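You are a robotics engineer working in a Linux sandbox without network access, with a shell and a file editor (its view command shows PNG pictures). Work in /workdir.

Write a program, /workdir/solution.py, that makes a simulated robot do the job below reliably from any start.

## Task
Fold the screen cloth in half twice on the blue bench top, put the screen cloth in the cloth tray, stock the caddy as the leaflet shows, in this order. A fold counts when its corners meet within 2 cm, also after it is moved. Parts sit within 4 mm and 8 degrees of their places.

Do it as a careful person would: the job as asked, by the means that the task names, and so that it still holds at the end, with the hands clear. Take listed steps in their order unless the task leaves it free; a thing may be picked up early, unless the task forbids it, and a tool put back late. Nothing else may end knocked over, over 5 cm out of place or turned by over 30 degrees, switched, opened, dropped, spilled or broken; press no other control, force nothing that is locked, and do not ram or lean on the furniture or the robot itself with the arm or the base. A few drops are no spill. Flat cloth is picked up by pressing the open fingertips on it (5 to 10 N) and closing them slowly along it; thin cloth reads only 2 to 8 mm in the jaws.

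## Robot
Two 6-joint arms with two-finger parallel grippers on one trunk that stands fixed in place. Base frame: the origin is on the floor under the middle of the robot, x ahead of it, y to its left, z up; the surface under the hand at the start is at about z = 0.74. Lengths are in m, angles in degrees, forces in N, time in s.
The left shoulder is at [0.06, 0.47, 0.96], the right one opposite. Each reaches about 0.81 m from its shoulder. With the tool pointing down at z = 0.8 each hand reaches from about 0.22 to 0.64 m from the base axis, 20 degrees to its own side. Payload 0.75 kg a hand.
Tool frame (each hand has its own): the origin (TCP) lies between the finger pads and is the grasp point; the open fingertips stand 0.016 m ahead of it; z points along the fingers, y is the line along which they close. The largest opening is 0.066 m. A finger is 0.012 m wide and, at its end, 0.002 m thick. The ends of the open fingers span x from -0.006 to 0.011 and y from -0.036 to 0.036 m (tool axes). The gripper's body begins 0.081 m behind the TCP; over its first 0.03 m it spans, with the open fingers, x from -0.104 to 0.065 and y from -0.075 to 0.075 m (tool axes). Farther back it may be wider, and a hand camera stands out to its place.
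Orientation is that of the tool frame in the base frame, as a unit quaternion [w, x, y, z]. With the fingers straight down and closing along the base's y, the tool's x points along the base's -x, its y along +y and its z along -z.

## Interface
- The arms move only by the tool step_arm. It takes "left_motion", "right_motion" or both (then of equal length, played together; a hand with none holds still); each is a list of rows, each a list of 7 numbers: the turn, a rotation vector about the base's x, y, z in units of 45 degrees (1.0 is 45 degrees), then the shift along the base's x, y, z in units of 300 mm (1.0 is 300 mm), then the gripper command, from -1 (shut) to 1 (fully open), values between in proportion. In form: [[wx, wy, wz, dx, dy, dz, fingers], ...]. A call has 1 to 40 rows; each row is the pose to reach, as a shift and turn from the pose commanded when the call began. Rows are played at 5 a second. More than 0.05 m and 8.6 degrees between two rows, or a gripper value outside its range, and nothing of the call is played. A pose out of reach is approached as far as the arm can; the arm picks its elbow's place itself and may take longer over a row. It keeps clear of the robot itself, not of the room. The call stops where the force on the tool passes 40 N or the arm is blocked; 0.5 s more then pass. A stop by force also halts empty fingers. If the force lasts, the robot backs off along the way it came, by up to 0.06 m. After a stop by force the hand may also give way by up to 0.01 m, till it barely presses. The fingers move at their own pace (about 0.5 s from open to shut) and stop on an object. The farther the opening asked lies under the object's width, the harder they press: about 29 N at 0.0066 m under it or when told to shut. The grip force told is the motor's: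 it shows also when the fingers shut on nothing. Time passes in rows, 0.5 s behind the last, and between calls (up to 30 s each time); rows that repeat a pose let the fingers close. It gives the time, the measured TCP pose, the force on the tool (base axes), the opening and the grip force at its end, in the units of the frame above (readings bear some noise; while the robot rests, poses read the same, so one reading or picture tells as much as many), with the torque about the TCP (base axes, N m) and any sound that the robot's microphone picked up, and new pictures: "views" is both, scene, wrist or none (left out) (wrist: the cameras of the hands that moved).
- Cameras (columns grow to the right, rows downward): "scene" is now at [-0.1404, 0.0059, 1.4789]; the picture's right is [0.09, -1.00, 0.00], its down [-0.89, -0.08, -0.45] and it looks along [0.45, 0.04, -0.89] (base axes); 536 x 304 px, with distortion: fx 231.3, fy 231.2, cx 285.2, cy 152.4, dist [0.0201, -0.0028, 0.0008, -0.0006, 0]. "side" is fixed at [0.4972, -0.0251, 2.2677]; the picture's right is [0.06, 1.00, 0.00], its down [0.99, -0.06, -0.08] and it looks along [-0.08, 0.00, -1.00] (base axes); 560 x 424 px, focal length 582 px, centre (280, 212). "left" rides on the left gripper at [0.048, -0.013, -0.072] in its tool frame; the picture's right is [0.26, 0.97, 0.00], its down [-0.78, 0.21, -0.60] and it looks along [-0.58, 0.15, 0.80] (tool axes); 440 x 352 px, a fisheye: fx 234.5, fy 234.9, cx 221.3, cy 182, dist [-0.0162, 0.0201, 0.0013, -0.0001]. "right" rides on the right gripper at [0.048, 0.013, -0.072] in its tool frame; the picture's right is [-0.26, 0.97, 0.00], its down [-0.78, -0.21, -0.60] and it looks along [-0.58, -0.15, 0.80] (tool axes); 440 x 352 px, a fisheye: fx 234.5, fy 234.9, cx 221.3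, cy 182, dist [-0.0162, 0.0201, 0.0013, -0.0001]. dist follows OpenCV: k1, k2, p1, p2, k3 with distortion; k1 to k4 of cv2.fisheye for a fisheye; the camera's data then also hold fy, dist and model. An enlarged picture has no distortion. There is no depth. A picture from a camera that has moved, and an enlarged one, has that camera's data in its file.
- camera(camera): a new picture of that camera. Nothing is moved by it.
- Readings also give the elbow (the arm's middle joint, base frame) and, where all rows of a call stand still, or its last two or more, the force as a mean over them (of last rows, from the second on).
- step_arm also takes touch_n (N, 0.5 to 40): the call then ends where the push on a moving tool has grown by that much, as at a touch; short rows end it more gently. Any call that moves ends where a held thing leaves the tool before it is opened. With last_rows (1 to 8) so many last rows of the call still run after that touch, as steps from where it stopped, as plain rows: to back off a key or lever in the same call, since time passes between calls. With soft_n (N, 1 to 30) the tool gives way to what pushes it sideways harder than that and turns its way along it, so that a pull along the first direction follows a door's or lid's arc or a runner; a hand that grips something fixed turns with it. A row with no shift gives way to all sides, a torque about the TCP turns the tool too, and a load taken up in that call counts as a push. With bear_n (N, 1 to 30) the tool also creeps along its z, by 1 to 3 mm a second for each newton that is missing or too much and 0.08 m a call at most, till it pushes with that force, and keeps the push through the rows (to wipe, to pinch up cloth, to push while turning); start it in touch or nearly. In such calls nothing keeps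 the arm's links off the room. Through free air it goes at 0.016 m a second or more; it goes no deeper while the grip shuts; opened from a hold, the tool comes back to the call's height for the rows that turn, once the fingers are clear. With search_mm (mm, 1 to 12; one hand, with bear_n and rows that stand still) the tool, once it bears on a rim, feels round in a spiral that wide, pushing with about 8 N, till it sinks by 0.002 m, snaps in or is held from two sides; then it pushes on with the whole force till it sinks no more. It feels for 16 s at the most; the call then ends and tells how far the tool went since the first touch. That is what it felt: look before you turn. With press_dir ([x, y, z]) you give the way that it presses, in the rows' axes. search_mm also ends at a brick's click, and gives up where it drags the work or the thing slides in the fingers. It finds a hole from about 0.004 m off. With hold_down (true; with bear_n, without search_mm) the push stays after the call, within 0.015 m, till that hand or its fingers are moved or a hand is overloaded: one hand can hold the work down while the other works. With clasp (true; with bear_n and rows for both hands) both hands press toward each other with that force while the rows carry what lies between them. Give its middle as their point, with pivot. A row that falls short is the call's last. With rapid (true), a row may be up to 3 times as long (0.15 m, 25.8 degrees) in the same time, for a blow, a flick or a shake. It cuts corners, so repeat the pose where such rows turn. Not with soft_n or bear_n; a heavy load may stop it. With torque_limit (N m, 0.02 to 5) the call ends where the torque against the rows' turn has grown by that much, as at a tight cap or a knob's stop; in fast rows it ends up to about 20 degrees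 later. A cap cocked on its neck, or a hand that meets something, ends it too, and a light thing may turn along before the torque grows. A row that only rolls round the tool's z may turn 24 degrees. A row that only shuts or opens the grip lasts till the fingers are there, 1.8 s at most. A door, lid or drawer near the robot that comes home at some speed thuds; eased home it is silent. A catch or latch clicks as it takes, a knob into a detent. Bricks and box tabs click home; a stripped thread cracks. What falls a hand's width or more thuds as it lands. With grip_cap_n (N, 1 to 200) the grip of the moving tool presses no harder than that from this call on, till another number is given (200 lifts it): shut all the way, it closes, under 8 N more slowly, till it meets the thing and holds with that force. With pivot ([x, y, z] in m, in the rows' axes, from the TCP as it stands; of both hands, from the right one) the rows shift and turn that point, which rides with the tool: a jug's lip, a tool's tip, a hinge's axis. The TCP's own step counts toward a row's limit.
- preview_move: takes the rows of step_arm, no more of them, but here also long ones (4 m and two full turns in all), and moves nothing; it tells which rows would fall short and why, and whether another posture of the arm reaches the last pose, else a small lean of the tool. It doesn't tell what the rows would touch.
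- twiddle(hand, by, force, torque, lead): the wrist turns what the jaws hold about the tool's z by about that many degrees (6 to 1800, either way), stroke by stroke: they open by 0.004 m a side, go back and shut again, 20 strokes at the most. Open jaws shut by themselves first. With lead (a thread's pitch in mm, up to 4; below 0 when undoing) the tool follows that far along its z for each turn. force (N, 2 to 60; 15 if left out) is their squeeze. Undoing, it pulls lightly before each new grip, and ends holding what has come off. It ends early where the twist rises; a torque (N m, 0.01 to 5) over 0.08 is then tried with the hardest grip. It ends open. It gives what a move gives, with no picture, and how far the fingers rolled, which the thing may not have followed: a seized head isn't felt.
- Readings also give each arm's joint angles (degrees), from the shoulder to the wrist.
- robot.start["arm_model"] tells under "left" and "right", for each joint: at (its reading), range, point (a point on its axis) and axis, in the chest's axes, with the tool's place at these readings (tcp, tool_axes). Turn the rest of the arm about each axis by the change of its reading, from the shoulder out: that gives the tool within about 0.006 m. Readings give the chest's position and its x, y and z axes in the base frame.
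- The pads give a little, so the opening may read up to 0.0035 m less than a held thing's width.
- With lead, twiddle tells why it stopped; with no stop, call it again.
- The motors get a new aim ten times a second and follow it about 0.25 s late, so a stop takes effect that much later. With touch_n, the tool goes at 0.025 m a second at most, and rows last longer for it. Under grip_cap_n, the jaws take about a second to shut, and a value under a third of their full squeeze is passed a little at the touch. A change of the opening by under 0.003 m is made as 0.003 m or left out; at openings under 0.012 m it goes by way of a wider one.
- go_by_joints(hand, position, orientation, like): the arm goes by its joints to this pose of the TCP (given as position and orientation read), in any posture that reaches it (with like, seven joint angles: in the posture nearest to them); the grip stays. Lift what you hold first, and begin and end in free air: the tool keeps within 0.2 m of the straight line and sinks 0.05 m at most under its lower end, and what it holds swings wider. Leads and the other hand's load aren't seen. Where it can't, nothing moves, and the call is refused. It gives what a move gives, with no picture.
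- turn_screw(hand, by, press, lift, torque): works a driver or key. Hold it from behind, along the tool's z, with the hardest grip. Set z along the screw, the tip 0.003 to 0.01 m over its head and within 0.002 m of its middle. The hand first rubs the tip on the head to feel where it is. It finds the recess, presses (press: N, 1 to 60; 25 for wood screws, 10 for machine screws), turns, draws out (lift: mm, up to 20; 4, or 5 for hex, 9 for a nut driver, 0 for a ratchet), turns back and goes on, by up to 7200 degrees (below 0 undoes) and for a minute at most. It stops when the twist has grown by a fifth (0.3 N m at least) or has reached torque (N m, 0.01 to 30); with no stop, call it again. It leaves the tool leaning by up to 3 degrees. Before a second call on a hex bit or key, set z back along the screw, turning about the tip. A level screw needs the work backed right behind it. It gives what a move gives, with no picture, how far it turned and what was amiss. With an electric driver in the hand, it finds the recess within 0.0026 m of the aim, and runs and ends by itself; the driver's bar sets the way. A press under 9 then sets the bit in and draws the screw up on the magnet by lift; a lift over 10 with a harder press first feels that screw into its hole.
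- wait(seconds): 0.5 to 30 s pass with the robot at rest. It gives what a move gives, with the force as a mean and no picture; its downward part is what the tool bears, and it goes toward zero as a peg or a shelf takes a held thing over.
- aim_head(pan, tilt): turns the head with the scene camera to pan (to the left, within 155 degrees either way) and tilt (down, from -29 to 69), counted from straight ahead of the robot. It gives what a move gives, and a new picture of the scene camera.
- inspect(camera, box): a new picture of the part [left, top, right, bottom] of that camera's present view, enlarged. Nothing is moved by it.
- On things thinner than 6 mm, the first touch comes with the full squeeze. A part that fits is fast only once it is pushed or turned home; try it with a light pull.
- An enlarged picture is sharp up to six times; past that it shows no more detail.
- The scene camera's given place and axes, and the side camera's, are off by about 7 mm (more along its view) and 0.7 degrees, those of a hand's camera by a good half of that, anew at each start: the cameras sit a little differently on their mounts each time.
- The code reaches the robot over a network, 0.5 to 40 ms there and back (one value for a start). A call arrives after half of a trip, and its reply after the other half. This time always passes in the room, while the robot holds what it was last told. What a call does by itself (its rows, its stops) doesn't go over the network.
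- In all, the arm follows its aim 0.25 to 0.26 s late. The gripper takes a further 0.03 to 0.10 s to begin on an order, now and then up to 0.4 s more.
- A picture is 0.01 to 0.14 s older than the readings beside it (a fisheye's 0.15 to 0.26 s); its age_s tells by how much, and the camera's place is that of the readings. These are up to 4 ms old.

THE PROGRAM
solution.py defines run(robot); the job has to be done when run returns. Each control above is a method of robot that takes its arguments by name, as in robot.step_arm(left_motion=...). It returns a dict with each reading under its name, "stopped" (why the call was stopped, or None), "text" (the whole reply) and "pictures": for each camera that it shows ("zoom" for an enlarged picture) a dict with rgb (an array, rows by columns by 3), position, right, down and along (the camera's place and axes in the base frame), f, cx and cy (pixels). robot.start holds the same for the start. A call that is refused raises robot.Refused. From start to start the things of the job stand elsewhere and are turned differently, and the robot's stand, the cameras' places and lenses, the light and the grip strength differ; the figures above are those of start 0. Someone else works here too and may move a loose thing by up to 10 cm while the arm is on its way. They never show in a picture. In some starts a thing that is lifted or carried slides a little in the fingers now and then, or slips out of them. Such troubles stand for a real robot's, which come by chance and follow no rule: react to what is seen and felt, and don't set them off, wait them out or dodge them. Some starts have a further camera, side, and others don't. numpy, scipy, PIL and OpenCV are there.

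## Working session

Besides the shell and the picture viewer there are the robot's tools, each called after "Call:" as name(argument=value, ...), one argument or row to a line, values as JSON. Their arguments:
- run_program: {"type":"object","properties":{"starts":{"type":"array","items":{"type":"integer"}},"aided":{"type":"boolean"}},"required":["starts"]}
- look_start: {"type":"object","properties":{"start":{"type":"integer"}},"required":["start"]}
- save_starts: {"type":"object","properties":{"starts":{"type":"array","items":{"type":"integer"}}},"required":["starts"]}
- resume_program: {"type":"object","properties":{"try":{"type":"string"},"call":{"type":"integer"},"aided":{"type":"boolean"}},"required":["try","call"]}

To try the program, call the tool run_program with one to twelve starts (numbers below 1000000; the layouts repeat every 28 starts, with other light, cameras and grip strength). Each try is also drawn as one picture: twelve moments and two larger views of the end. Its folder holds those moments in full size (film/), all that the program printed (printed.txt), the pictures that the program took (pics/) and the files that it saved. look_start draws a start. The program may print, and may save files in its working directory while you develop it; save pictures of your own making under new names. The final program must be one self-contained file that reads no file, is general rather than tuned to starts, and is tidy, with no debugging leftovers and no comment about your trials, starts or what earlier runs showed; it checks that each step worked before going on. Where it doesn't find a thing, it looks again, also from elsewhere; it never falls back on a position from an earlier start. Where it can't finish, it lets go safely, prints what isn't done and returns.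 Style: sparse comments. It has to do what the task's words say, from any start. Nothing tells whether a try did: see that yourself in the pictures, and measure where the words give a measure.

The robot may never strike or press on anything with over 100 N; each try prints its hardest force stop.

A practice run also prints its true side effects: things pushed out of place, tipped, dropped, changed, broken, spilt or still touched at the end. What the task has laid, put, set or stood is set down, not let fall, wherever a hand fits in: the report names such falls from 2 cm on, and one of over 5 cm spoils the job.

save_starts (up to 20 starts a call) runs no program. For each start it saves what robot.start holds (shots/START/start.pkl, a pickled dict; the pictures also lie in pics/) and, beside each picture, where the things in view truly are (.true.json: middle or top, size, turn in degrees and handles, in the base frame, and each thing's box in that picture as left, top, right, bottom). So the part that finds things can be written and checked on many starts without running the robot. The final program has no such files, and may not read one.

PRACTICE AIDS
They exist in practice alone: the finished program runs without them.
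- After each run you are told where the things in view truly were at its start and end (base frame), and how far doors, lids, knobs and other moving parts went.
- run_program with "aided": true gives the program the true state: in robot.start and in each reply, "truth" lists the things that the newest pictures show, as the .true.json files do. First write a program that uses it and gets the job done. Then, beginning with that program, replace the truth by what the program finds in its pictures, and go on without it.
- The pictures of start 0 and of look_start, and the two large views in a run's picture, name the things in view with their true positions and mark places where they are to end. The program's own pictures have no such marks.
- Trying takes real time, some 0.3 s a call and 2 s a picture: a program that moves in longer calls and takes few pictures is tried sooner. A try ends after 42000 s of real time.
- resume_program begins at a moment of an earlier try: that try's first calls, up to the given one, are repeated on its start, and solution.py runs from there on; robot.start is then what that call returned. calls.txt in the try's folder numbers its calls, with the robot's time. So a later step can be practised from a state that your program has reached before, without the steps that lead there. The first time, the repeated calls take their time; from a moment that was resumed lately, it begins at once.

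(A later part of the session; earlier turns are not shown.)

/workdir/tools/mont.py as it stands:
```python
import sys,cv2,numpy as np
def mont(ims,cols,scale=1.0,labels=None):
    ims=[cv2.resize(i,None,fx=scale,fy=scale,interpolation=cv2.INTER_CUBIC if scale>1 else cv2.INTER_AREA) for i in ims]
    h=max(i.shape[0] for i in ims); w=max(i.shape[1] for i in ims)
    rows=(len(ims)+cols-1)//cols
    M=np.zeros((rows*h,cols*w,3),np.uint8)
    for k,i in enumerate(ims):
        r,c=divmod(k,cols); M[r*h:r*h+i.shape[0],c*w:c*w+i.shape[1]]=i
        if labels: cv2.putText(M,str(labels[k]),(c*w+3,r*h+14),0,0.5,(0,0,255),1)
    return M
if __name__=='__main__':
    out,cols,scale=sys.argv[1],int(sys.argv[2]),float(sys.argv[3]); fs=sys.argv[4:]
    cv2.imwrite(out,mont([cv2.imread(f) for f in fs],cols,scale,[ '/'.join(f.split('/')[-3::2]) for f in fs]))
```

```bash
cd /workdir && cat src/b_rig.py src/c_see.py
```

```text
class Arm:
    JOINTS = [0, 1, 3, 4, 5, 6]
    PLAY = np.radians([0.15, 0.85, 0.4, 0.12, 0.28, 0.1])
    REACH = 0.592

    def __init__(self, start, hand):
        model, chest = start["arm_model"][hand], np.array(start["chest position"])
        self.home = np.radians(model["at"])[self.JOINTS]
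        self.range = np.radians(model["range"])[self.JOINTS]
        self.points = np.array(model["point"])[self.JOINTS] + chest
        self.dirs = unit(np.array(model["axis"])[self.JOINTS])
        self.tcp = np.array(model["tcp"]) + chest
        self.tool = Rotation.from_matrix(np.array(model["tool_axes"]).T).as_matrix()
        self.shoulder = self.points[1]
        self.hand_length = norm(self.tcp - self.points[4])
        self.slack = np.zeros(6)
        self.order = float(np.clip(start[hand + "_finger_gap"], 0, FULL_GAP))

    def chain(self, q):
        R, t, points, dirs = np.eye(3), np.zeros(3), [], []
        for point, axis, angle in zip(self.points, self.dirs, q - self.home):
            points.append(R @ point + t)
            dirs.append(R @ axis)
            Q = turn(dirs[-1] * angle)
            R, t = Q @ R, Q @ (t - points[-1]) + points[-1]
        return R @ self.tcp + t, R @ self.tool, np.array(points), np.array(dirs)

    def forward(self, q):
        return self.chain(q)[:2]

    def inverse(self, p, R, q):
        wrist = p - R[:, 2] * self.hand_length - self.shoulder
        p = p - unit(wrist) * max(0.0, norm(wrist) - self.REACH - 0.009)
        for _ in range(40):
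            here, now, points, dirs = self.chain(q)
            miss = np.r_[p - here, turn_of(R @ now.T)]
            if np.abs(miss).max() < 2e-5:
                break
            J = np.c_[np.cross(dirs, here - points), dirs].T
            step = np.linalg.solve(J.T @ J + 1e-6 * np.eye(6), J.T @ miss)
            q = q + step / max(1.0, np.abs(step).max() / 0.3)
        return q

    def stretch(self, pose):
        return norm(pose[:3] - axes(pose)[:, 2] * self.hand_length - self.shoulder)

    def outward(self, xy):
        return bearing(np.asarray(xy)[..., :2] - self.shoulder[:2])

    def unwound(self, pose):
        """The same pose, its heading counted the way that the wrist can roll to it."""
        pose = np.array(pose, float)
        out = self.outward(pose)
        pose[3] = out + wrap(pose[3] - out)
        return pose


class Calibration:
    """Errors of the scene camera, the joints and the hand cameras, fitted to all that was seen."""
    SPAN = {"scene": slice(0, 6), "left": slice(6, 21), "right": slice(21, 36)}
    HAND_SPREAD = np.r_[[0.005] * 3, np.radians([0.4] * 3 + [1.5, 1, 1, 3, 3, 2]), [0.008] * 3]
    SPREAD = np.r_[[0.009] * 3, np.radians([0.7] * 3), HAND_SPREAD, HAND_SPREAD]

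    def __init__(self, arms):
        self.arms, self.x, self.terms = arms, np.zeros(36), []

    def joint_error(self, hand, x=None):
        x = (self.x if x is None else x)[self.SPAN[hand]]
        arm = self.arms[hand]
        return x[6:12], x[12:] + arm.tcp - arm.forward(arm.home + x[6:12])[0]

    def carried(self, hand, q, p, R, x=None):
        """Where something truly is that the readings at joints q put at p, R."""
        offset, shift = self.joint_error(hand, x)
        (a, A), (b, B) = self.arms[hand].forward(q), self.arms[hand].forward(q + offset)
        return B @ A.T @ (p - a) + b + shift, B @ A.T @ R

    def mounted(self, view, x):
        (p, R), error = view.given, x[self.SPAN[view.owner]]
        return p + R @ error[:3], R @ turn(error[3:6])

    def camera(self, view, x):
        p, R = self.mounted(view, x)
        return (p, R) if view.owner == "scene" else self.carried(view.owner, view.q, p, R, x)

    def place(self, view):
        view.p, view.R = self.camera(view, self.x)
        if view.owner != "scene":
            view.tool = self.carried(view.owner, view.q, *view.read_tool)
        return view

    def add_tips(self, view, tips, pixels):
        p, R = view.read_tool
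        points, rays = p + tips @ R.T, view.rays(pixels)

        def miss(x):
            c, C = self.mounted(view, x)
            return np.cross(unit((points - c) @ C), rays)[:, :2].ravel() / 0.004
        self.terms.append(((view.owner,), miss))

    def add_shared(self, view, pixels, scene, scene_pixels, z, spread, across=None):
        """Points on a level that both views show; with across, only that direction is known."""
        rays, scene_rays = view.rays(pixels), scene.rays(scene_pixels)

        def miss(x):
            d = meet_level(*self.camera(view, x), rays, z) - meet_level(*self.camera(scene, x), scene_rays, z)
            return (d.ravel() if across is None else (d * across).sum(1)) / spread
        self.terms.append(((view.owner, "scene"), miss))

    def add_pattern(self, view, pixels, pattern, z, spread):
        rays = view.rays(pixels)

        def miss(x):
            seen = meet_level(*self.camera(view, x), rays, z)
            angle, shift = rigid_fit(pattern, seen)
            return (spun(pattern, angle) + shift - seen).ravel() / spread
        self.terms.append(((view.owner,), miss))

    def add_touch(self, hand, q, tip, z):
        self.terms.append(((hand,), lambda x: (self.carried(hand, q, tip, np.eye(3), x)[0][2:] - z) / 0.0015))

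    def solve(self, rounds=4):
        for _ in range(rounds):
            H, g = np.eye(36), self.x / self.SPREAD
            for owners, miss in self.terms:
                r = miss(self.x)
                J = np.zeros((len(r), 36))
                for i in np.concatenate([np.arange(36)[self.SPAN[o]] for o in owners]):
                    x = self.x.copy()
                    x[i] += 1e-3 * self.SPREAD[i]
                    J[:, i] = (miss(x) - r) / 1e-3
                w = 1 / (1 + (r / 1.5) ** 2)
                H, g = H + J.T @ (J * w[:, None]), g + J.T @ (r * w)
            self.x = self.x - np.linalg.solve(H, g) * self.SPREAD


class Rig:
    """The robot in calibrated poses, with the play of its joints taken up."""

    def __init__(self, robot):
        self.robot, self.reading = robot, dict(robot.start)
        self.arms = {hand: Arm(robot.start, hand) for hand in HANDS}
        self.calibration = Calibration(self.arms)
        self.whole = View(robot.start["pictures"]["scene"], "scene")

    def note(self, reply):
        self.reading.update(reply)
        return reply

    def read_tool(self, hand):
        w, x, y, z = self.reading[hand + "_orientation"]
        return np.array(self.reading[hand + "_position"]), Rotation.from_quat([x, y, z, w]).as_matrix()

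    def joints(self, hand):
        rough = np.radians(self.reading[hand + "_joint angles"])[Arm.JOINTS]
        return self.arms[hand].inverse(*self.read_tool(hand), rough)

    def pose(self, hand):
        true = self.calibration.carried(hand, self.joints(hand), *self.read_tool(hand))
        return self.arms[hand].unwound(pose_of(*true))

    def gap(self, hand):
        return self.reading[hand + "_finger_gap"]

    def aim_head(self, pan, tilt):
        self.whole = View(self.note(self.robot.aim_head(pan=pan, tilt=tilt))["pictures"]["scene"], "scene")

    def scene(self):
        self.whole = View(self.robot.camera(camera="scene")["pictures"]["scene"], "scene")
        return self.calibration.place(self.whole)

    def zoom(self, points):
        """An enlarged scene picture that holds these points."""
        pixels = self.calibration.place(self.whole).pixel(np.reshape(points, (-1, 3)))
        size = self.whole.size
        half = size / 2 * np.clip(((np.ptp(pixels, axis=0) + 6) / size).max(), 1 / 6, 1)
        middle = np.clip((pixels.min(0) + pixels.max(0)) / 2, half, size - half)
        box = [int(v) for v in np.r_[middle - half, middle + half]]
        return self.calibration.place(View(self.robot.inspect(camera="scene", box=box)["pictures"]["zoom"], "scene"))

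    def wrist(self, hand):
        view = View(self.robot.camera(camera=hand)["pictures"][hand], hand)
        view.q, view.read_tool, view.gap = self.joints(hand), self.read_tool(hand), self.gap(hand)
        return self.calibration.place(view)

    def move(self, paths, gaps=None, pace=0.03, rest=1, **options):
        """Leads each hand through its poses, all in step; False if the way was cut short."""
        paths = {h: np.array([self.pose(h)] + [self.arms[h].unwound(p) for p in np.reshape(path, (-1, 6))])
                 for h, path in paths.items()}
        length = np.max([np.maximum(norm(np.diff(p[:, :3], axis=0)) / pace, norm(np.diff(p[:, 3:], axis=0)) / 5.5)
                         for p in paths.values()], axis=0)
        marks = np.concatenate([k + np.linspace(0, 1, int(n) + 2)[1:] for k, n in enumerate(length)])
        marks = np.r_[marks, [marks[-1]] * rest]
        for hand, gap in (gaps or {}).items():
            self.arms[hand].order = gap
        for part in np.array_split(marks, (len(marks) + 39) // 40):
            motions, aims = {}, {}
            for hand, path in paths.items():
                poses = np.array([np.interp(part, np.arange(len(path)), column) for column in path.T]).T
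                motions[hand + "_motion"], aims[hand] = self.rows(hand, poses)
            reply = self.note(self.robot.step_arm(**motions, **options))
            for hand, aim in aims.items():
                self.arms[hand].slack = np.clip(aim - self.joints(hand), -Arm.PLAY, Arm.PLAY)
            if reply["stopped"]:
                return False
        return True

    def rows(self, hand, poses):
        arm, q, rows = self.arms[hand], self.joints(hand), []
        offset, shift = self.calibration.joint_error(hand)
        slack = arm.slack
        p0, R0 = arm.forward(q + slack)
        step = np.zeros(6)
        for pose in poses:
            q_next = arm.inverse(pose[:3] - shift, axes(pose), q + offset) - offset
            slack, q = np.clip(slack + 8 * (q_next - q), -Arm.PLAY, Arm.PLAY), q_next
            p, R = arm.forward(q + slack)
            want = np.r_[turn_of(R @ R0.T), p - p0]
            change = np.r_[turn_of(turn(want[:3]) @ turn(step[:3]).T), want[3:] - step[3:]]
            change /= max(1.0, norm(change[:3]) / np.radians(8.4), norm(change[3:]) / 0.049)
            step = np.r_[turn_of(turn(change[:3]) @ turn(step[:3])), step[3:] + change[3:]]
            rows.append([*(step[:3] / (np.pi / 4)).tolist(), *(step[3:] / 0.3).tolist(), self.jaws(arm.order)])
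        return rows, q + slack

    @staticmethod
    def jaws(gap):
        return float(np.clip(2 * gap / FULL_GAP - 1, -1, 1))

    def settle(self, goals, within=0.0015, tries=4, **options):
        for _ in range(tries):
            off = {h: goal for h, goal in goals.items() if self.miss(h, goal) > within}
            if not off:
                break
            if not self.move(off, pace=0.012, **options):
                return False
        return True

    def miss(self, hand, goal):
        pose = self.pose(hand)
        return max(norm(pose[:3] - goal[:3]), 0.08 * norm(turn_of(axes(goal) @ axes(pose).T)))

    def grip(self, gaps, rows=1, rest=0, **options):
        motions = {}
        for hand, gap in gaps.items():
            steps = np.r_[np.linspace(self.arms[hand].order, gap, rows + 1)[1:], [gap] * rest]
            motions[hand + "_motion"] = [[0.0] * 6 + [self.jaws(g)] for g in steps]
            self.arms[hand].order = gap
        return self.note(self.robot.step_arm(**motions, **options))


FINGER_RIM = np.array([[0.0108, 0.0068, 0.005], [0.0082, 0.0005, TIP], [-0.0023, 0.0, TIP], [-0.0062, 0.001, 0.005]])


def find_tips(views):
    """The outer corners of the two open fingertips: tool points and their pixels."""
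    view = views[-1]
    (p, R), (c, C) = view.read_tool, view.given
    light = blur(np.log(np.max([v.rgb.max(2) for v in views], axis=0) + 20), 0.7)
    shifts = np.stack(np.meshgrid(*[np.arange(-24, 24.1, 0.5)] * 2), -1).reshape(-1, 2)
    tips, pixels = [], []
    for side in (-1, 1):
        rim = (FINGER_RIM + [0, view.gap / 2, 0]) * [1, side, 1]
        rim_pixels = view.centre + view.f * view.bend((p + rim @ R.T - c) @ C)
        score = 0
        for a, b in zip(rim_pixels[:-1], rim_pixels[1:]):
            out = left_of(unit(b - a)) * -np.sign(cross2(b - a, rim_pixels.mean(0) - a))
            line = np.linspace(a, b, 10)[1:-1] + shifts[:, None]
            score = score + np.minimum(sample(light, line + 1.2 * out) - sample(light, line - 1.2 * out), 0.8).mean(1)
        if score.max() < 0.8:
            return None
        tips.append(rim[1])
        pixels.append(rim_pixels[1] + shifts[score.argmax()])
    return np.array(tips), np.array(pixels)


def yellow(rgb):
    r, g, b = np.moveaxis(rgb, -1, 0)
    return (g - b > 0.2 * g + 12) & (g > 0.64 * r) & (g < 1.08 * r) & (r > 0.42 * np.percentile(r, 97))


def blue(rgb):
    r, g, b = np.moveaxis(rgb, -1, 0)
    return (b - r > 0.3 * b + 6) & (b > 1.1 * g) & (g > 1.1 * r)


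def largest(mask):
    count, labels, stats, _ = cv2.connectedComponentsWithStats(mask.astype(np.uint8))
    return labels == 1 + stats[1:, cv2.CC_STAT_AREA].argmax() if count > 1 else np.zeros_like(mask, bool)


def cloth_rim(view, mask=None):
    """Pixels where the cloth borders on the bench, and their outward directions."""
    rgb = blur(view.rgb, 0.8)
    mask = largest(yellow(rgb)) if mask is None else mask
    contours = cv2.findContours(mask.astype(np.uint8), cv2.RETR_EXTERNAL, cv2.CHAIN_APPROX_NONE)[0]
    if not contours:
        return np.zeros((0, 2)), np.zeros((0, 2))
    rim = gaussian_filter1d(max(contours, key=len)[:, 0].astype(float), 1.5, axis=0, mode="wrap")
    out = left_of(unit(np.roll(rim, -3, 0) - np.roll(rim, 3, 0)))
    steps = np.arange(-4, 4.1, 0.25)
    across = sample(rgb[..., 0] - rgb[..., 2], rim[:, None] + out[:, None] * steps[:, None])
    inner, outer = across[:, :4].mean(1, keepdims=True), across[:, -4:].mean(1, keepdims=True)
    share = np.clip((across - outer) / np.maximum(inner - outer, 1), 0, 1).mean(1)
    good = (sample(blue(rgb).astype(np.float32), rim + 4 * out) > 0.9) & view.shows(rim, 6)
    return (rim + out * (8.25 * share - 4.125)[:, None])[good], out[good]


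def rim_on_bench(view, pixels, out):
    points = view.ground(pixels, CLOTH_Z)
    along = unit(view.ground(pixels + left_of(out), CLOTH_Z) - points)
    normals = left_of(along)
    return points, normals * np.sign((normals * (view.ground(pixels + out, CLOTH_Z) - points)).sum(1))[:, None]


def match_rim(rig, view, scene):
    """Ties a hand camera to the scene camera by the cloth's rim; False if they do not agree."""
    calibration = rig.calibration
    scene_pixels, scene_out = cloth_rim(scene)
    pixels, out = cloth_rim(view)
    if min(len(pixels), len(scene_pixels)) < 60:
        return False
    known, known_normals = rim_on_bench(calibration.place(scene), scene_pixels, scene_out)
    keep = np.linspace(0, len(pixels) - 1, 60).astype(int)
    pixels, out = pixels[keep], out[keep]
    tree = cKDTree(np.c_[known, 0.04 * known_normals])
    before = calibration.x.copy(), list(calibration.terms)
    for reach, spread in ((0.06, 0.02), (0.025, 0.008), (0.012, 0.003)):
        points, normals = rim_on_bench(calibration.place(view), pixels, out)
        distance, nearest = tree.query(np.c_[points, 0.04 * normals])
        good = distance < reach
        if good.sum() < 20:
            calibration.x, calibration.terms = before
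            return False
        calibration.terms = list(before[1])
        calibration.add_shared(view, pixels[good], scene, scene_pixels[nearest[good]], CLOTH_Z, spread,
                               known_normals[nearest[good]])
        calibration.solve(2)
    calibration.place(scene)
    return True


def quad_corners(points, normals):
    """Corners, anticlockwise, of the four-sided rim; None if a side is missing."""
    if len(points) < 40:
        return None
    angle = np.degrees(np.angle(np.exp(4j * np.radians(bearing(normals))).sum())) / 4
    sides = []
    for out in toward(angle + np.array([0, 90, 180, 270])):
        side = points[normals @ out > 0.85]
        if len(side) < 8:
            return None
        sides.append((out, side[np.abs(side @ out - np.median(side @ out)) < 0.02]))
    corners = []
    for pair in zip(sides, sides[1:] + sides[:1]):
        corner = sum(out * np.median(side @ out) for out, side in pair)
        for _ in range(2):
            lines = []
            for out, side in pair:
                if len(side) < 5:
                    return None
                far = norm(side - corner)
                near = side[far < max(0.07, 2.5 * far.min())].astype(np.float32)
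                dx, dy, x, y = cv2.fitLine(near if len(near) > 4 else side.astype(np.float32), cv2.DIST_L1, 0, 1e-4, 1e-3)[:, 0]
                lines.append(([-dy, dx], dx * y - dy * x))
            corner = np.linalg.lstsq(*map(np.array, zip(*lines)), rcond=None)[0]
        corners.append(corner)
    return np.array(corners, float)
```

```bash
cd /workdir && cat exp/dbg.py exp/com.py exp/e5.py tools/mk.sh
```

```text
import os,time,pickle
np.set_printoptions(precision=4,suppress=True,linewidth=200)
_LOG=open('log.txt','w',buffering=1)
def log(*a): print(*a,file=_LOG)
START=int(os.getcwd().split('start')[-1].split('_')[0]); K=START//28
class Spy:
    def __init__(s,rb): s.rb=rb; s.start=rb.start; s.Refused=rb.Refused; s.T={t['name']:t for t in rb.start.get('truth',[])}; s.T0=dict(s.T); s.n=0
    def __getattr__(s,n):
        def f(**k):
            r=getattr(s.rb,n)(**k); s.n+=1
            for t in r.get('truth',[]) or []: s.T[t['name']]=t
            if r.get('stopped'): log('STOP call',s.n,r['stopped'])
            return r
        return f
def st(rig,tag,*hs):
    for h in hs or HANDS: log(tag,'#',rig.robot.n,h,rig.pose(h).round(3),'gap',rig.gap(h),'F',rig.reading[h+'_force'],rig.reading[h+'_grip_force'])
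def tc(rig): return np.array(rig.robot.T['screen cloth']['own_corners'])
PARK={'left':np.array([0.35,0.52,1.04,0,0,0]),'right':np.array([0.32,-0.6,1.04,0,0,0])}
def box(c,r,z=0.74): return at(np.asarray(c)[:2]+np.array([[r,r],[r,-r],[-r,r],[-r,-r]]),z)
def corners_now(rig,scene):
    rig.calibration.place(scene); return quad_corners(*rim_on_bench(scene,*cloth_rim(scene)))
def tip_pose(xy,z,heading,tilt=0):
    pose=np.array([0,0,0,heading,tilt,0.]); pose[:3]=at(xy,z)-axes(pose)@[PAD_X,0,TIP]; return pose
def prepare(rig):
    rig.move(PARK,{h:FULL_GAP for h in HANDS},pace=0.04); rig.aim_head(0,50)
    c=np.array(rig.robot.T0['screen cloth']['centre'][:2]); scene=rig.zoom(box(c,0.19)); V={h:[] for h in HANDS}
    for side,z,tw in((0.17,0.97,-25),(0.15,0.90,30)):
        g={}
        for h,s in(('left',1),('right',-1)):
            a=rig.arms[h]; xy=np.array([c[0]-0.08,c[1]+s*side]); d=xy-a.shoulder[:2]; xy=a.shoulder[:2]+unit(d)*min(norm(d),0.55)
            g[h]=np.array([*xy,z,bearing(c-xy)+s*tw,0,0])
        rig.move(g,rest=3,pace=0.04)
        for h in HANDS: V[h].append(rig.wrist(h))
    for h in HANDS:
        rig.calibration.add_tips(V[h][-1],*find_tips(V[h]))
        for v in V[h]: log(h,match_rim(rig,v,scene))
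    C=corners_now(rig,scene); T=tc(rig)[:,:2]
    log('corner err',np.array([C[norm(C-t).argmin()]-t for t in T]).ravel()*1000)
    log('x',(rig.calibration.x/Calibration.SPREAD).round(1))
    return scene,np.array([C[norm(C-t).argmin()] for t in T])
def pinch(rig,poses,gap,F=7):
    rig.move({h:raised(p,0.03) for h,p in poses.items()},{h:gap for h in poses})
    rig.move({h:raised(p,0.004) for h,p in poses.items()},pace=0.012)
    rig.settle({h:raised(p,0.003) for h,p in poses.items()})
    for h in poses:
        rig.grip({h:gap},rows=4,bear_n=F,press_dir=[0,0,-1]); st(rig,'bear',h); log('  off',(rig.pose(h)-poses[h]).round(4))
        rig.wrist(h)
        rig.grip({h:0.0},rows=3,rest=1,bear_n=F,press_dir=[0,0,-1]); st(rig,'shut',h)
def run(robot):
    style,gap,tl=[('par',0.02,0),('perp',0.02,0),('diag',0.02,0),('cross',0.02,0),('par',0.013,0),('perp',0.013,0)][K]
    rig=Rig(Spy(robot)); t0=time.time()
    scene,C=prepare(rig); m=0.005
    P={};OFF={}
    for h,i,j,f in(('left',0,1,3),('right',1,0,2)):
        e,s=unit(C[j]-C[i]),unit(C[f]-C[i])
        if style=='par': a,b_,hd=gap/2+m,0.006+m,bearing(s)
        if style=='perp': a,b_,hd=0.006+m,gap/2+m,bearing(e)
        if style=='diag': a=b_=(gap/2+0.006)*0.707+m; hd=bearing(e-s)
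        if style=='cross': a=b_=(gap/2+0.006)*0.707+m; hd=bearing(e+s)
        P[h]=tip_pose(C[i]+e*a+s*b_,CLOTH_Z,hd); OFF[h]=(a,b_)
    e=unit(C[1]-C[0]); s=left_of(e)
    span=norm(C[1]-C[0])-2*OFF['left'][0]-{'par':gap,'perp':0,'diag':gap*.5,'cross':gap*.7}[style]
    rig.move({h:raised(p,0.12) for h,p in P.items()})
    pinch(rig,P,gap)
    mid=(C[0]+C[1])/2+s*OFF['left'][1]
    def both(mid,z,e=e): return {h:tip_pose(mid+e*sg*span/2,z,P[h][3]) for h,sg in(('left',-1),('right',1))}
    rig.move(both(mid,0.78),pace=0.012); st(rig,'lift')
    for h in HANDS: rig.wrist(h)
    fold=mid+s*(0.29-mid[0])
    rig.move(both(fold-s*0.05,0.87),pace=0.015)
    rig.move(both(fold+s*0.03,0.875),pace=0.015,rest=2); rig.zoom(box(fold+s*0.05,0.19,0.78)); T=tc(rig); log(T)
    D=(C-np.array(rig.robot.T0['screen cloth']['own_corners'])[:,:2]).mean(0)
    far=(T[2,:2]+T[3,:2])/2+D; e2=unit(T[2,:2]-T[3,:2]); s2=left_of(e2); end=far-s2*0.010
    rig.move(both(end-s2*0.03,0.80,e2),pace=0.012)
    rig.move(both(end,0.752,e2),pace=0.01); rig.settle(both(end,0.752,e2),0.003); st(rig,'end')
    rig.zoom(box(end-s2*0.05,0.17)); log(tc(rig))
    for h in HANDS: rig.wrist(h)
    rig.grip({h:gap+0.005 for h in HANDS},rows=3)
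    rig.move(both(end+s2*0.01,0.81,e2),pace=0.012)
    rig.move({h:raised(rig.pose(h),0.12) for h in HANDS}); rig.move(PARK,pace=0.04)
    rig.zoom(box(end-s2*0.07,0.17)); T=tc(rig); log(T)
    print(style,gap,'err',(T[0]-T[3])*1000,(T[1]-T[2])*1000,round(time.time()-t0))
#!/bin/sh
cd /workdir; cat src/[abc]*_*.py exp/dbg.py "$@" > solution.py
```

```bash
cd /workdir && cat > tools/lint.py <<'EOF'
import ast,sys,builtins,symtable
src=open(sys.argv[1] if len(sys.argv)>1 else '/workdir/solution.py').read()
top=symtable.symtable(src,'s','exec')
G={s.get_name() for s in top.get_symbols() if s.is_assigned() or s.is_imported() or s.is_namespace()}|set(dir(builtins))
used=set()
def walk(t):
    for s in t.get_symbols():
        if s.is_referenced() and (s.is_global() or t is top):
            used.add(s.get_name())
            if s.get_name() not in G: print('UNDEFINED',s.get_name(),'in',t.get_name(),t.get_lineno())
    for c in t.get_children(): walk(c)
walk(top)
if len(sys.argv)>2:
    print('unused globals:',sorted(G-used-set(dir(builtins))))
    tree=ast.parse(src); attrs={n.attr for n in ast.walk(tree) if isinstance(n,ast.Attribute) and isinstance(n.ctx,ast.Load)}
    for c in ast.walk(tree):
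        if isinstance(c,ast.ClassDef):
            for f in c.body:
                if isinstance(f,ast.FunctionDef) and f.name not in attrs and not f.name.startswith('__'): print('unused method',c.name,f.name)
        if isinstance(c,ast.FunctionDef):
            st={n.id for n in ast.walk(c) if isinstance(n,ast.Name) and isinstance(n.ctx,ast.Store)}|{a.arg for a in c.args.args}
            ld={n.id for n in ast.walk(c) if isinstance(n,ast.Name) and isinstance(n.ctx,ast.Load)}
            u=st-ld-{'_','self'}
            if u: print('unused local',c.name,u)
EOF
cat > tools/mk.sh <<'EOF'
#!/bin/sh
cd /workdir; cat src/[abc]*_*.py exp/dbg.py "$@" > solution.py; python3 tools/lint.py
EOF
tools/mk.sh exp/com.py exp/e5.py
```

```text
(no output)
```

Call:
run_program(
  starts=[22,50,78,106],
  aided=true,
)

```text
start 22: the program ran to its end; ended at 55 s after 39 calls; force stops 0; side effects: none; picture: runs/009_start22/film.png
truly, at the start (base frame, m): screen cloth middle [0.412, 0.011, 0.741], its own corners [[0.261, 0.159, 0.741], [0.263, -0.139, 0.741], [0.562, -0.132, 0.742], [0.558, 0.157, 0.741]], 99% lying open; blue bench top top [0.585, -0.025, 0.74], turned -90.0 degrees; cloth tray inside top [0.435, 0.31, 0.744], turned -90.0 degrees; cleaning caddy middle [0.577, -0.285, 0.754], turned -97.0 degrees; solvent bottle middle [0.511, -0.472, 0.793], turned 170.0 degrees; screen spray middle [0.366, -0.189, 0.794], turned -3.0 degrees; finger cot tube middle [0.316, -0.332, 0.775], turned 171.0 degrees; air blower middle [0.382, -0.337, 0.794], turned 148.0 degrees; swab tube middle [0.463, -0.348, 0.783], turned 85.0 degrees; lens brush middle [0.312, -0.475, 0.78], turned 7.0 degrees; inspection torch middle [0.297, -0.263, 0.782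], turned -175.0 degrees; sticker tub middle [0.367, -0.267, 0.769], turned 161.0 degrees; cloth tray middle [0.435, 0.31, 0.752], turned -90.0 degrees
truly, at the end (base frame, m): screen cloth middle [0.412, 0.01, 0.741], its own corners [[0.262, 0.157, 0.741], [0.264, -0.14, 0.741], [0.561, -0.134, 0.742], [0.557, 0.156, 0.741]], 98% lying open; blue bench top top [0.585, -0.025, 0.74], turned -90.0 degrees; cloth tray inside top [0.435, 0.31, 0.744], turned -90.0 degrees; cleaning caddy middle [0.618, -0.323, 0.754], turned -97.0 degrees; solvent bottle middle [0.511, -0.472, 0.793], turned 170.0 degrees; screen spray middle [0.366, -0.189, 0.794], turned -3.0 degrees; finger cot tube middle [0.316, -0.332, 0.775], turned 171.0 degrees; air blower middle [0.382, -0.337, 0.794], turned 148.0 degrees; swab tube middle [0.463, -0.348, 0.783], turned 85.0 degrees; lens brush middle [0.312, -0.475, 0.78], turned 7.0 degrees; inspection torch middle [0.297, -0.263, 0.782], turned -175.0 degrees; sticker tub middle [0.367, -0.267, 0.769], turned 161.0 degrees; cloth tray middle [0.435, 0.31, 0.752], turned -90.0 degrees
par 0.02 err [-295.    1.    0.] [-297.   -6.   -1.] 72

start 50: the program ran to its end; ended at 51 s after 39 calls; force stops 0; side effects: none; picture: runs/009_start50/film.png
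truly, at the start (base frame, m): screen cloth middle [0.412, 0.011, 0.741], its own corners [[0.261, 0.159, 0.741], [0.263, -0.139, 0.741], [0.562, -0.132, 0.742], [0.558, 0.157, 0.741]], 99% lying open; blue bench top top [0.585, -0.025, 0.74], turned -90.0 degrees; cloth tray inside top [0.435, 0.31, 0.744], turned -90.0 degrees; cleaning caddy middle [0.577, -0.285, 0.754], turned -97.0 degrees; solvent bottle middle [0.511, -0.472, 0.793], turned 170.0 degrees; screen spray middle [0.366, -0.189, 0.794], turned -3.0 degrees; finger cot tube middle [0.316, -0.332, 0.775], turned 171.0 degrees; air blower middle [0.382, -0.337, 0.794], turned 148.0 degrees; swab tube middle [0.463, -0.348, 0.783], turned 85.0 degrees; lens brush middle [0.312, -0.475, 0.78], turned 7.0 degrees; inspection torch middle [0.297, -0.263, 0.782], turned -175.0 degrees; sticker tub middle [0.367, -0.267, 0.769], turned 161.0 degrees; cloth tray middle [0.435, 0.31, 0.752], turned -90.0 degrees; leaflet middle [0.811, -0.232, 0.873], turned -87.0 degrees
truly, at the end (base frame, m): screen cloth middle [0.412, 0.011, 0.741], its own corners [[0.262, 0.158, 0.741], [0.266, -0.136, 0.741], [0.562, -0.132, 0.742], [0.558, 0.157, 0.741]], 99% lying open; blue bench top top [0.585, -0.025, 0.74], turned -90.0 degrees; cloth tray inside top [0.435, 0.31, 0.744], turned -90.0 degrees; cleaning caddy middle [0.577, -0.285, 0.754], turned -97.0 degrees; solvent bottle middle [0.511, -0.472, 0.793], turned 170.0 degrees; screen spray middle [0.366, -0.189, 0.794], turned -3.0 degrees; finger cot tube middle [0.316, -0.332, 0.775], turned 171.0 degrees; air blower middle [0.382, -0.337, 0.794], turned 148.0 degrees; swab tube middle [0.463, -0.348, 0.783], turned 85.0 degrees; lens brush middle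 [0.312, -0.475, 0.78], turned 7.0 degrees; inspection torch middle [0.297, -0.263, 0.782], turned -175.0 degrees; sticker tub middle [0.367, -0.267, 0.769], turned 161.0 degrees; cloth tray middle [0.435, 0.31, 0.752], turned -90.0 degrees
perp 0.02 err [-296.    1.    0.] [-296.   -4.   -1.] 66

start 78: the program ran to its end; ended at 52 s after 36 calls; force stops 0; side effects: none; picture: runs/009_start78/film.png
truly, at the start (base frame, m): screen cloth middle [0.412, 0.011, 0.741], its own corners [[0.261, 0.159, 0.741], [0.263, -0.139, 0.741], [0.562, -0.132, 0.742], [0.558, 0.157, 0.741]], 99% lying open; blue bench top top [0.585, -0.025, 0.74], turned -90.0 degrees; cloth tray inside top [0.435, 0.31, 0.744], turned -90.0 degrees; cleaning caddy middle [0.577, -0.285, 0.754], turned -97.0 degrees; solvent bottle middle [0.511, -0.472, 0.793], turned 170.0 degrees; screen spray middle [0.366, -0.189, 0.794], turned -3.0 degrees; finger cot tube middle [0.316, -0.332, 0.775], turned 171.0 degrees; air blower middle [0.382, -0.337, 0.794], turned 148.0 degrees; swab tube middle [0.463, -0.348, 0.783], turned 85.0 degrees; lens brush middle [0.312, -0.475, 0.78], turned 7.0 degrees; inspection torch middle [0.297, -0.263, 0.782], turned -175.0 degrees; sticker tub middle [0.367, -0.267, 0.769], turned 161.0 degrees; cloth tray middle [0.435, 0.31, 0.752], turned -90.0 degrees
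truly, at the end (base frame, m): screen cloth middle [0.41, -0.053, 0.745], its own corners [[0.269, 0.01, 0.741], [0.461, -0.197, 0.741], [0.481, -0.197, 0.742], [0.506, 0.099, 0.741]], 56% lying open; blue bench top top [0.585, -0.025, 0.74], turned -90.0 degrees; cloth tray inside top [0.435, 0.31, 0.744], turned -90.0 degrees; cleaning caddy middle [0.577, -0.285, 0.754], turned -97.0 degrees; solvent bottle middle [0.511, -0.472, 0.793], turned 170.0 degrees; screen spray middle [0.366, -0.189, 0.794], turned -3.0 degrees; finger cot tube middle [0.316, -0.332, 0.775], turned 171.0 degrees; air blower middle [0.382, -0.337, 0.794], turned 148.0 degrees; swab tube middle [0.463, -0.348, 0.783], turned 85.0 degrees; lens brush middle [0.312, -0.475, 0.78], turned 7.0 degrees; inspection torch middle [0.297, -0.263, 0.782], turned -175.0 degrees; sticker tub middle [0.367, -0.267, 0.769], turned 161.0 degrees; cloth tray middle [0.435, 0.31, 0.752], turned -90.0 degrees
diag 0.02 err [-237.  -89.    0.] [-20.   0.  -1.] 90

start 106: the program ran to its end; ended at 56 s after 40 calls; force stops 0; side effects: none; picture: runs/009_start106/film.png
truly, at the start (base frame, m): screen cloth middle [0.412, 0.011, 0.741], its own corners [[0.261, 0.159, 0.741], [0.263, -0.139, 0.741], [0.562, -0.132, 0.742], [0.558, 0.157, 0.741]], 99% lying open; blue bench top top [0.585, -0.025, 0.74], turned -90.0 degrees; cloth tray inside top [0.435, 0.31, 0.744], turned -90.0 degrees; cleaning caddy middle [0.577, -0.285, 0.754], turned -97.0 degrees; solvent bottle middle [0.511, -0.472, 0.793], turned 170.0 degrees; screen spray middle [0.366, -0.189, 0.794], turned -3.0 degrees; finger cot tube middle [0.316, -0.332, 0.775], turned 171.0 degrees; air blower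 middle [0.382, -0.336, 0.794], turned 148.0 degrees; swab tube middle [0.463, -0.348, 0.783], turned 85.0 degrees; lens brush middle [0.313, -0.475, 0.78], turned 7.0 degrees; inspection torch middle [0.297, -0.263, 0.782], turned -175.0 degrees; sticker tub middle [0.367, -0.267, 0.769], turned 161.0 degrees; cloth tray middle [0.435, 0.31, 0.752], turned -90.0 degrees
truly, at the end (base frame, m): screen cloth middle [0.398, 0.058, 0.745], its own corners [[0.462, 0.194, 0.766], [0.252, 0.002, 0.741], [0.518, -0.09, 0.741], [0.469, 0.199, 0.741]], 61% lying open; blue bench top top [0.585, -0.025, 0.74], turned -90.0 degrees; cloth tray inside top [0.435, 0.31, 0.744], turned -90.0 degrees; cleaning caddy middle [0.577, -0.285, 0.754], turned -97.0 degrees; solvent bottle middle [0.511, -0.472, 0.793], turned 170.0 degrees; screen spray middle [0.366, -0.189, 0.794], turned -3.0 degrees; finger cot tube middle [0.316, -0.332, 0.775], turned 171.0 degrees; air blower middle [0.382, -0.336, 0.794], turned 148.0 degrees; swab tube middle [0.463, -0.348, 0.783], turned 85.0 degrees; lens brush middle [0.313, -0.475, 0.78], turned 7.0 degrees; inspection torch middle [0.297, -0.263, 0.782], turned -175.0 degrees; sticker tub middle [0.367, -0.267, 0.769], turned 161.0 degrees; cloth tray middle [0.435, 0.31, 0.752], turned -90.0 degrees
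cross 0.02 err [-7. -5. 25.] [-266.   92.    0.] 107
```

```bash
cd /workdir && cat runs/009_start22/log.txt; for s in 50 78 106; do echo $s; grep -E "corner|bear|off|shut|lift|STOP" runs/009_start$s/log.txt; done; ls runs/009_start22/pics; cat runs/009_start22/calls.txt | cut -c1-150
```

```text
left True
left True
right True
right True
corner err [-0.7085  0.413   0.9442 -1.2485  2.0285 -0.1464  0.142   0.4815]
x [ 0.4 -0.1 -0.2 -0.4 -0.  -0.1 -0.1 -0.1  0.6 -0.1  0.3 -0.6  0.2  0.   0.1 -0.1  0.3 -0.3  0.1  0.4 -0.1 -0.5  0.2 -0.1 -0.8 -0.3 -0.2 -0.4 -0.3 -0.   0.1 -0.   0.4 -0.  -0.1  0.4]
bear # 14 left [ 0.275  0.143  0.759 -0.46   0.294 -0.373] gap 0.0199 F [-6.9, 9.8, 15.2] 0.1
  off [ 0.0006 -0.001   0.0017 -0.0886  0.2943 -0.3734]
shut # 16 left [ 0.276  0.141  0.759 -0.577  0.173 -0.839] gap 0.0017 F [-6.0, 6.9, 10.7] 0.0
bear # 17 right [ 0.278 -0.124  0.761  1.82  -0.072  0.078] gap 0.0202 F [-3.8, -5.5, 13.1] 0.0
  off [ 0.0006  0.0005  0.0042  0.273  -0.0725  0.0776]
shut # 19 right [ 0.279 -0.124  0.761  1.817 -0.181  0.309] gap 0.0 F [-6.4, -9.3, 11.2] 23.8
STOP call 20 stopped in row 4 (right hand): the held thing left the tool; the commanded pose is now the measured one
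lift # 20 left [ 0.273  0.137  0.785 -0.219 -0.256  0.555] gap 0.0 F [0.8, -0.9, 0.4] 23.7
lift # 20 right [ 0.275 -0.119  0.783  1.837 -0.568 -0.705] gap 0.0 F [-0.6, -0.8, 0.2] 23.6
[[ 0.262  0.157  0.741]
 [ 0.264 -0.14   0.741]
 [ 0.562 -0.133  0.742]
 [ 0.557  0.156  0.741]]
end # 31 left [ 0.552  0.137  0.768 -0.245 -0.02   0.089] gap 0.0 F [-18.5, 11.9, 2.1] 23.9
end # 31 right [ 0.547 -0.121  0.768  1.258  0.045 -0.214] gap 0.0 F [-15.9, -10.8, 3.1] 23.8
[[ 0.262  0.157  0.741]
 [ 0.264 -0.14   0.741]
 [ 0.561 -0.134  0.742]
 [ 0.557  0.156  0.741]]
[[ 0.262  0.157  0.741]
 [ 0.264 -0.14   0.741]
 [ 0.561 -0.134  0.742]
 [ 0.557  0.156  0.741]]
50
corner err [ 0.0372  0.228   0.783  -2.2245  1.9265 -1.606   1.3918 -0.3333]
bear # 14 left [  0.275   0.145   0.76  -89.267   0.051  -0.047] gap 0.0198 F [-6.7, 9.0, 13.9] 0.2
  off [-0.0011  0.0002  0.0028  0.2092  0.0506 -0.047 ]
shut # 16 left [  0.277   0.145   0.76  -88.943   0.295   0.03 ] gap 0.0 F [-4.7, 6.1, 13.1] 16.3
bear # 17 right [ 0.28  -0.125  0.76  90.699  0.535 -0.371] gap 0.0196 F [-6.1, -8.6, 14.6] 0.5
  off [ 0.0018  0.0018  0.0032  0.1757  0.5349 -0.3708]
STOP call 19 stopped in row 2 (right hand): the held thing left the tool; the commanded pose is now the measured one
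shut # 19 right [ 0.281 -0.124  0.76  90.538  0.778 -0.451] gap 0.007 F [-0.5, 0.7, 1.3] 0.1
lift # 20 left [  0.276   0.145   0.797 -89.416   0.124   0.046] gap 0.0 F [-0.2, 2.4, -7.3] 16.3
lift # 20 right [ 0.279 -0.126  0.798 90.562  0.631 -0.106] gap 0.0 F [1.7, 2.2, -8.2] 8.4
78
corner err [-4.4576  2.8817 -0.7317  0.1379  0.2979  3.8981 -3.2875  5.1285]
bear # 14 left [   0.271    0.143    0.761 -134.097    0.004   -0.009] gap 0.0196 F [-5.4, 7.7, 10.0] 0.0
  off [ 0.0002 -0.0001  0.0043  0.334   0.0045 -0.0085]
shut # 16 left [   0.273    0.141    0.761 -134.099    0.319    0.73 ] gap 0.0 F [-5.4, 7.2, 10.9] 25.2
bear # 17 right [  0.277  -0.12    0.759 136.298  -0.177   0.097] gap 0.0195 F [-4.5, -6.5, 14.5] 0.1
  off [ 0.0006 -0.0006  0.0023 -0.2743 -0.1769  0.0973]
shut # 19 right [  0.278  -0.118   0.759 136.657  -0.136  -0.626] gap 0.0015 F [-2.6, -4.2, 11.2] 32.7
STOP call 20 stopped in row 4 (left hand): the held thing left the tool; the commanded pose is now the measured one
lift # 20 left [   0.268    0.145    0.788 -134.35    -0.322   -1.364] gap 0.0 F [0.7, -1.3, 0.6] 26.5
lift # 20 right [  0.273  -0.12    0.785 136.318  -0.075   1.124] gap 0.0015 F [0.2, 1.6, -0.4] 32.9
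106
corner err [-0.0079 -0.3107  1.3921 -0.2392  1.0208  0.9826 -0.1637  0.2435]
bear # 15 left [  0.279   0.14    0.759 -44.443   0.167   0.097] gap 0.0202 F [-5.4, 6.9, 13.1] 0.0
  off [-0.0006  0.0002  0.0019  0.3701  0.1666  0.0972]
shut # 17 left [  0.279   0.14    0.759 -44.697   0.059   0.051] gap 0.0016 F [-8.2, 11.6, 11.3] 16.2
bear # 18 right [ 0.283 -0.119  0.757 46.116  0.282  0.07 ] gap 0.02 F [-7.5, -9.6, 16.0] 0.0
  off [ 0.0006  0.0017 -0.0003  0.0003  0.2825  0.0697]
shut # 20 right [ 0.284 -0.116  0.756 45.858  0.371  0.28 ] gap 0.0 F [-5.6, -5.8, 12.8] 8.0
STOP call 21 stopped in row 4 (right hand): the held thing left the tool; the commanded pose is now the measured one
lift # 21 left [  0.279   0.136   0.784 -44.894  -0.554   0.062] gap 0.0016 F [-1.2, 0.7, 0.3] 16.2
lift # 21 right [ 0.28  -0.117  0.783 46.374 -0.303 -0.421] gap 0.0 F [-1.9, -1.7, -0.5] 8.1
000_left.json
000_left.png
000_right.json
000_right.png
000_scene.json
000_scene.png
000_side.json
000_side.png
002_scene.json
002_scene.png
003_zoom.json
003_zoom.png
005_left.json
005_left.png
006_right.json
006_right.png
009_left.json
009_left.png
010_right.json
010_right.png
017_left.json
017_left.png
021_right.json
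021_right.png
025_left.json
025_left.png
026_right.json
026_right.png
029_zoom.json
029_zoom.png
038_zoom.json
038_zoom.png
039_left.json
039_left.png
040_right.json
040_right.png
046_zoom.json
046_zoom.png
1 3.4 s step_arm
2 4.4 s aim_head
3 4.4 s inspect
4 9.0 s step_arm
5 9.0 s camera
6 9.0 s camera
7 12.4 s step_arm
8 12.4 s camera
9 12.4 s camera
10 15.2 s step_arm
11 16.8 s step_arm
12 18.1 s step_arm
13 19.0 s step_arm
14 20.4 s step_arm
15 20.4 s camera
16 26.5 s step_arm
17 27.8 s step_arm
18 27.8 s camera
19 29.8 s step_arm
20 31.5 s step_arm
21 31.5 s camera
22 31.6 s camera
23 33.9 s step_arm
24 36.0 s step_arm
25 36.0 s inspect
26 40.4 s step_arm
27 42.3 s step_arm
28 43.3 s step_arm
29 44.0 s step_arm
30 44.9 s step_arm
31 45.9 s step_arm
32 45.9 s inspect
33 45.9 s camera
34 45.9 s camera
35 47.4 s step_arm
36 49.2 s step_arm
37 51.1 s step_arm
38 54.7 s step_arm
39 54.7 s inspect
```

```bash
cd /workdir && R=runs; python3 tools/mont.py v/a.png 4 1 $R/009_start22/pics/{017_left,021_right,025_left,026_right}.png $(ls $R/009_start50/pics/*left.png | sed -n 4p) $(ls $R/009_start50/pics/*right.png | sed -n 4p) $(ls $R/009_start78/pics/*left.png | sed -n 4p) $(ls $R/009_start78/pics/*right.png | sed -n 4p) $(ls $R/009_start106/pics/*left.png | sed -n 4p) $(ls $R/009_start106/pics/*right.png | sed -n 4p) $(ls $R/009_start106/pics/*left.png | sed -n 5p) $(ls $R/009_start78/pics/*right.png | sed -n 5p)
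```

```text
(no output)
```

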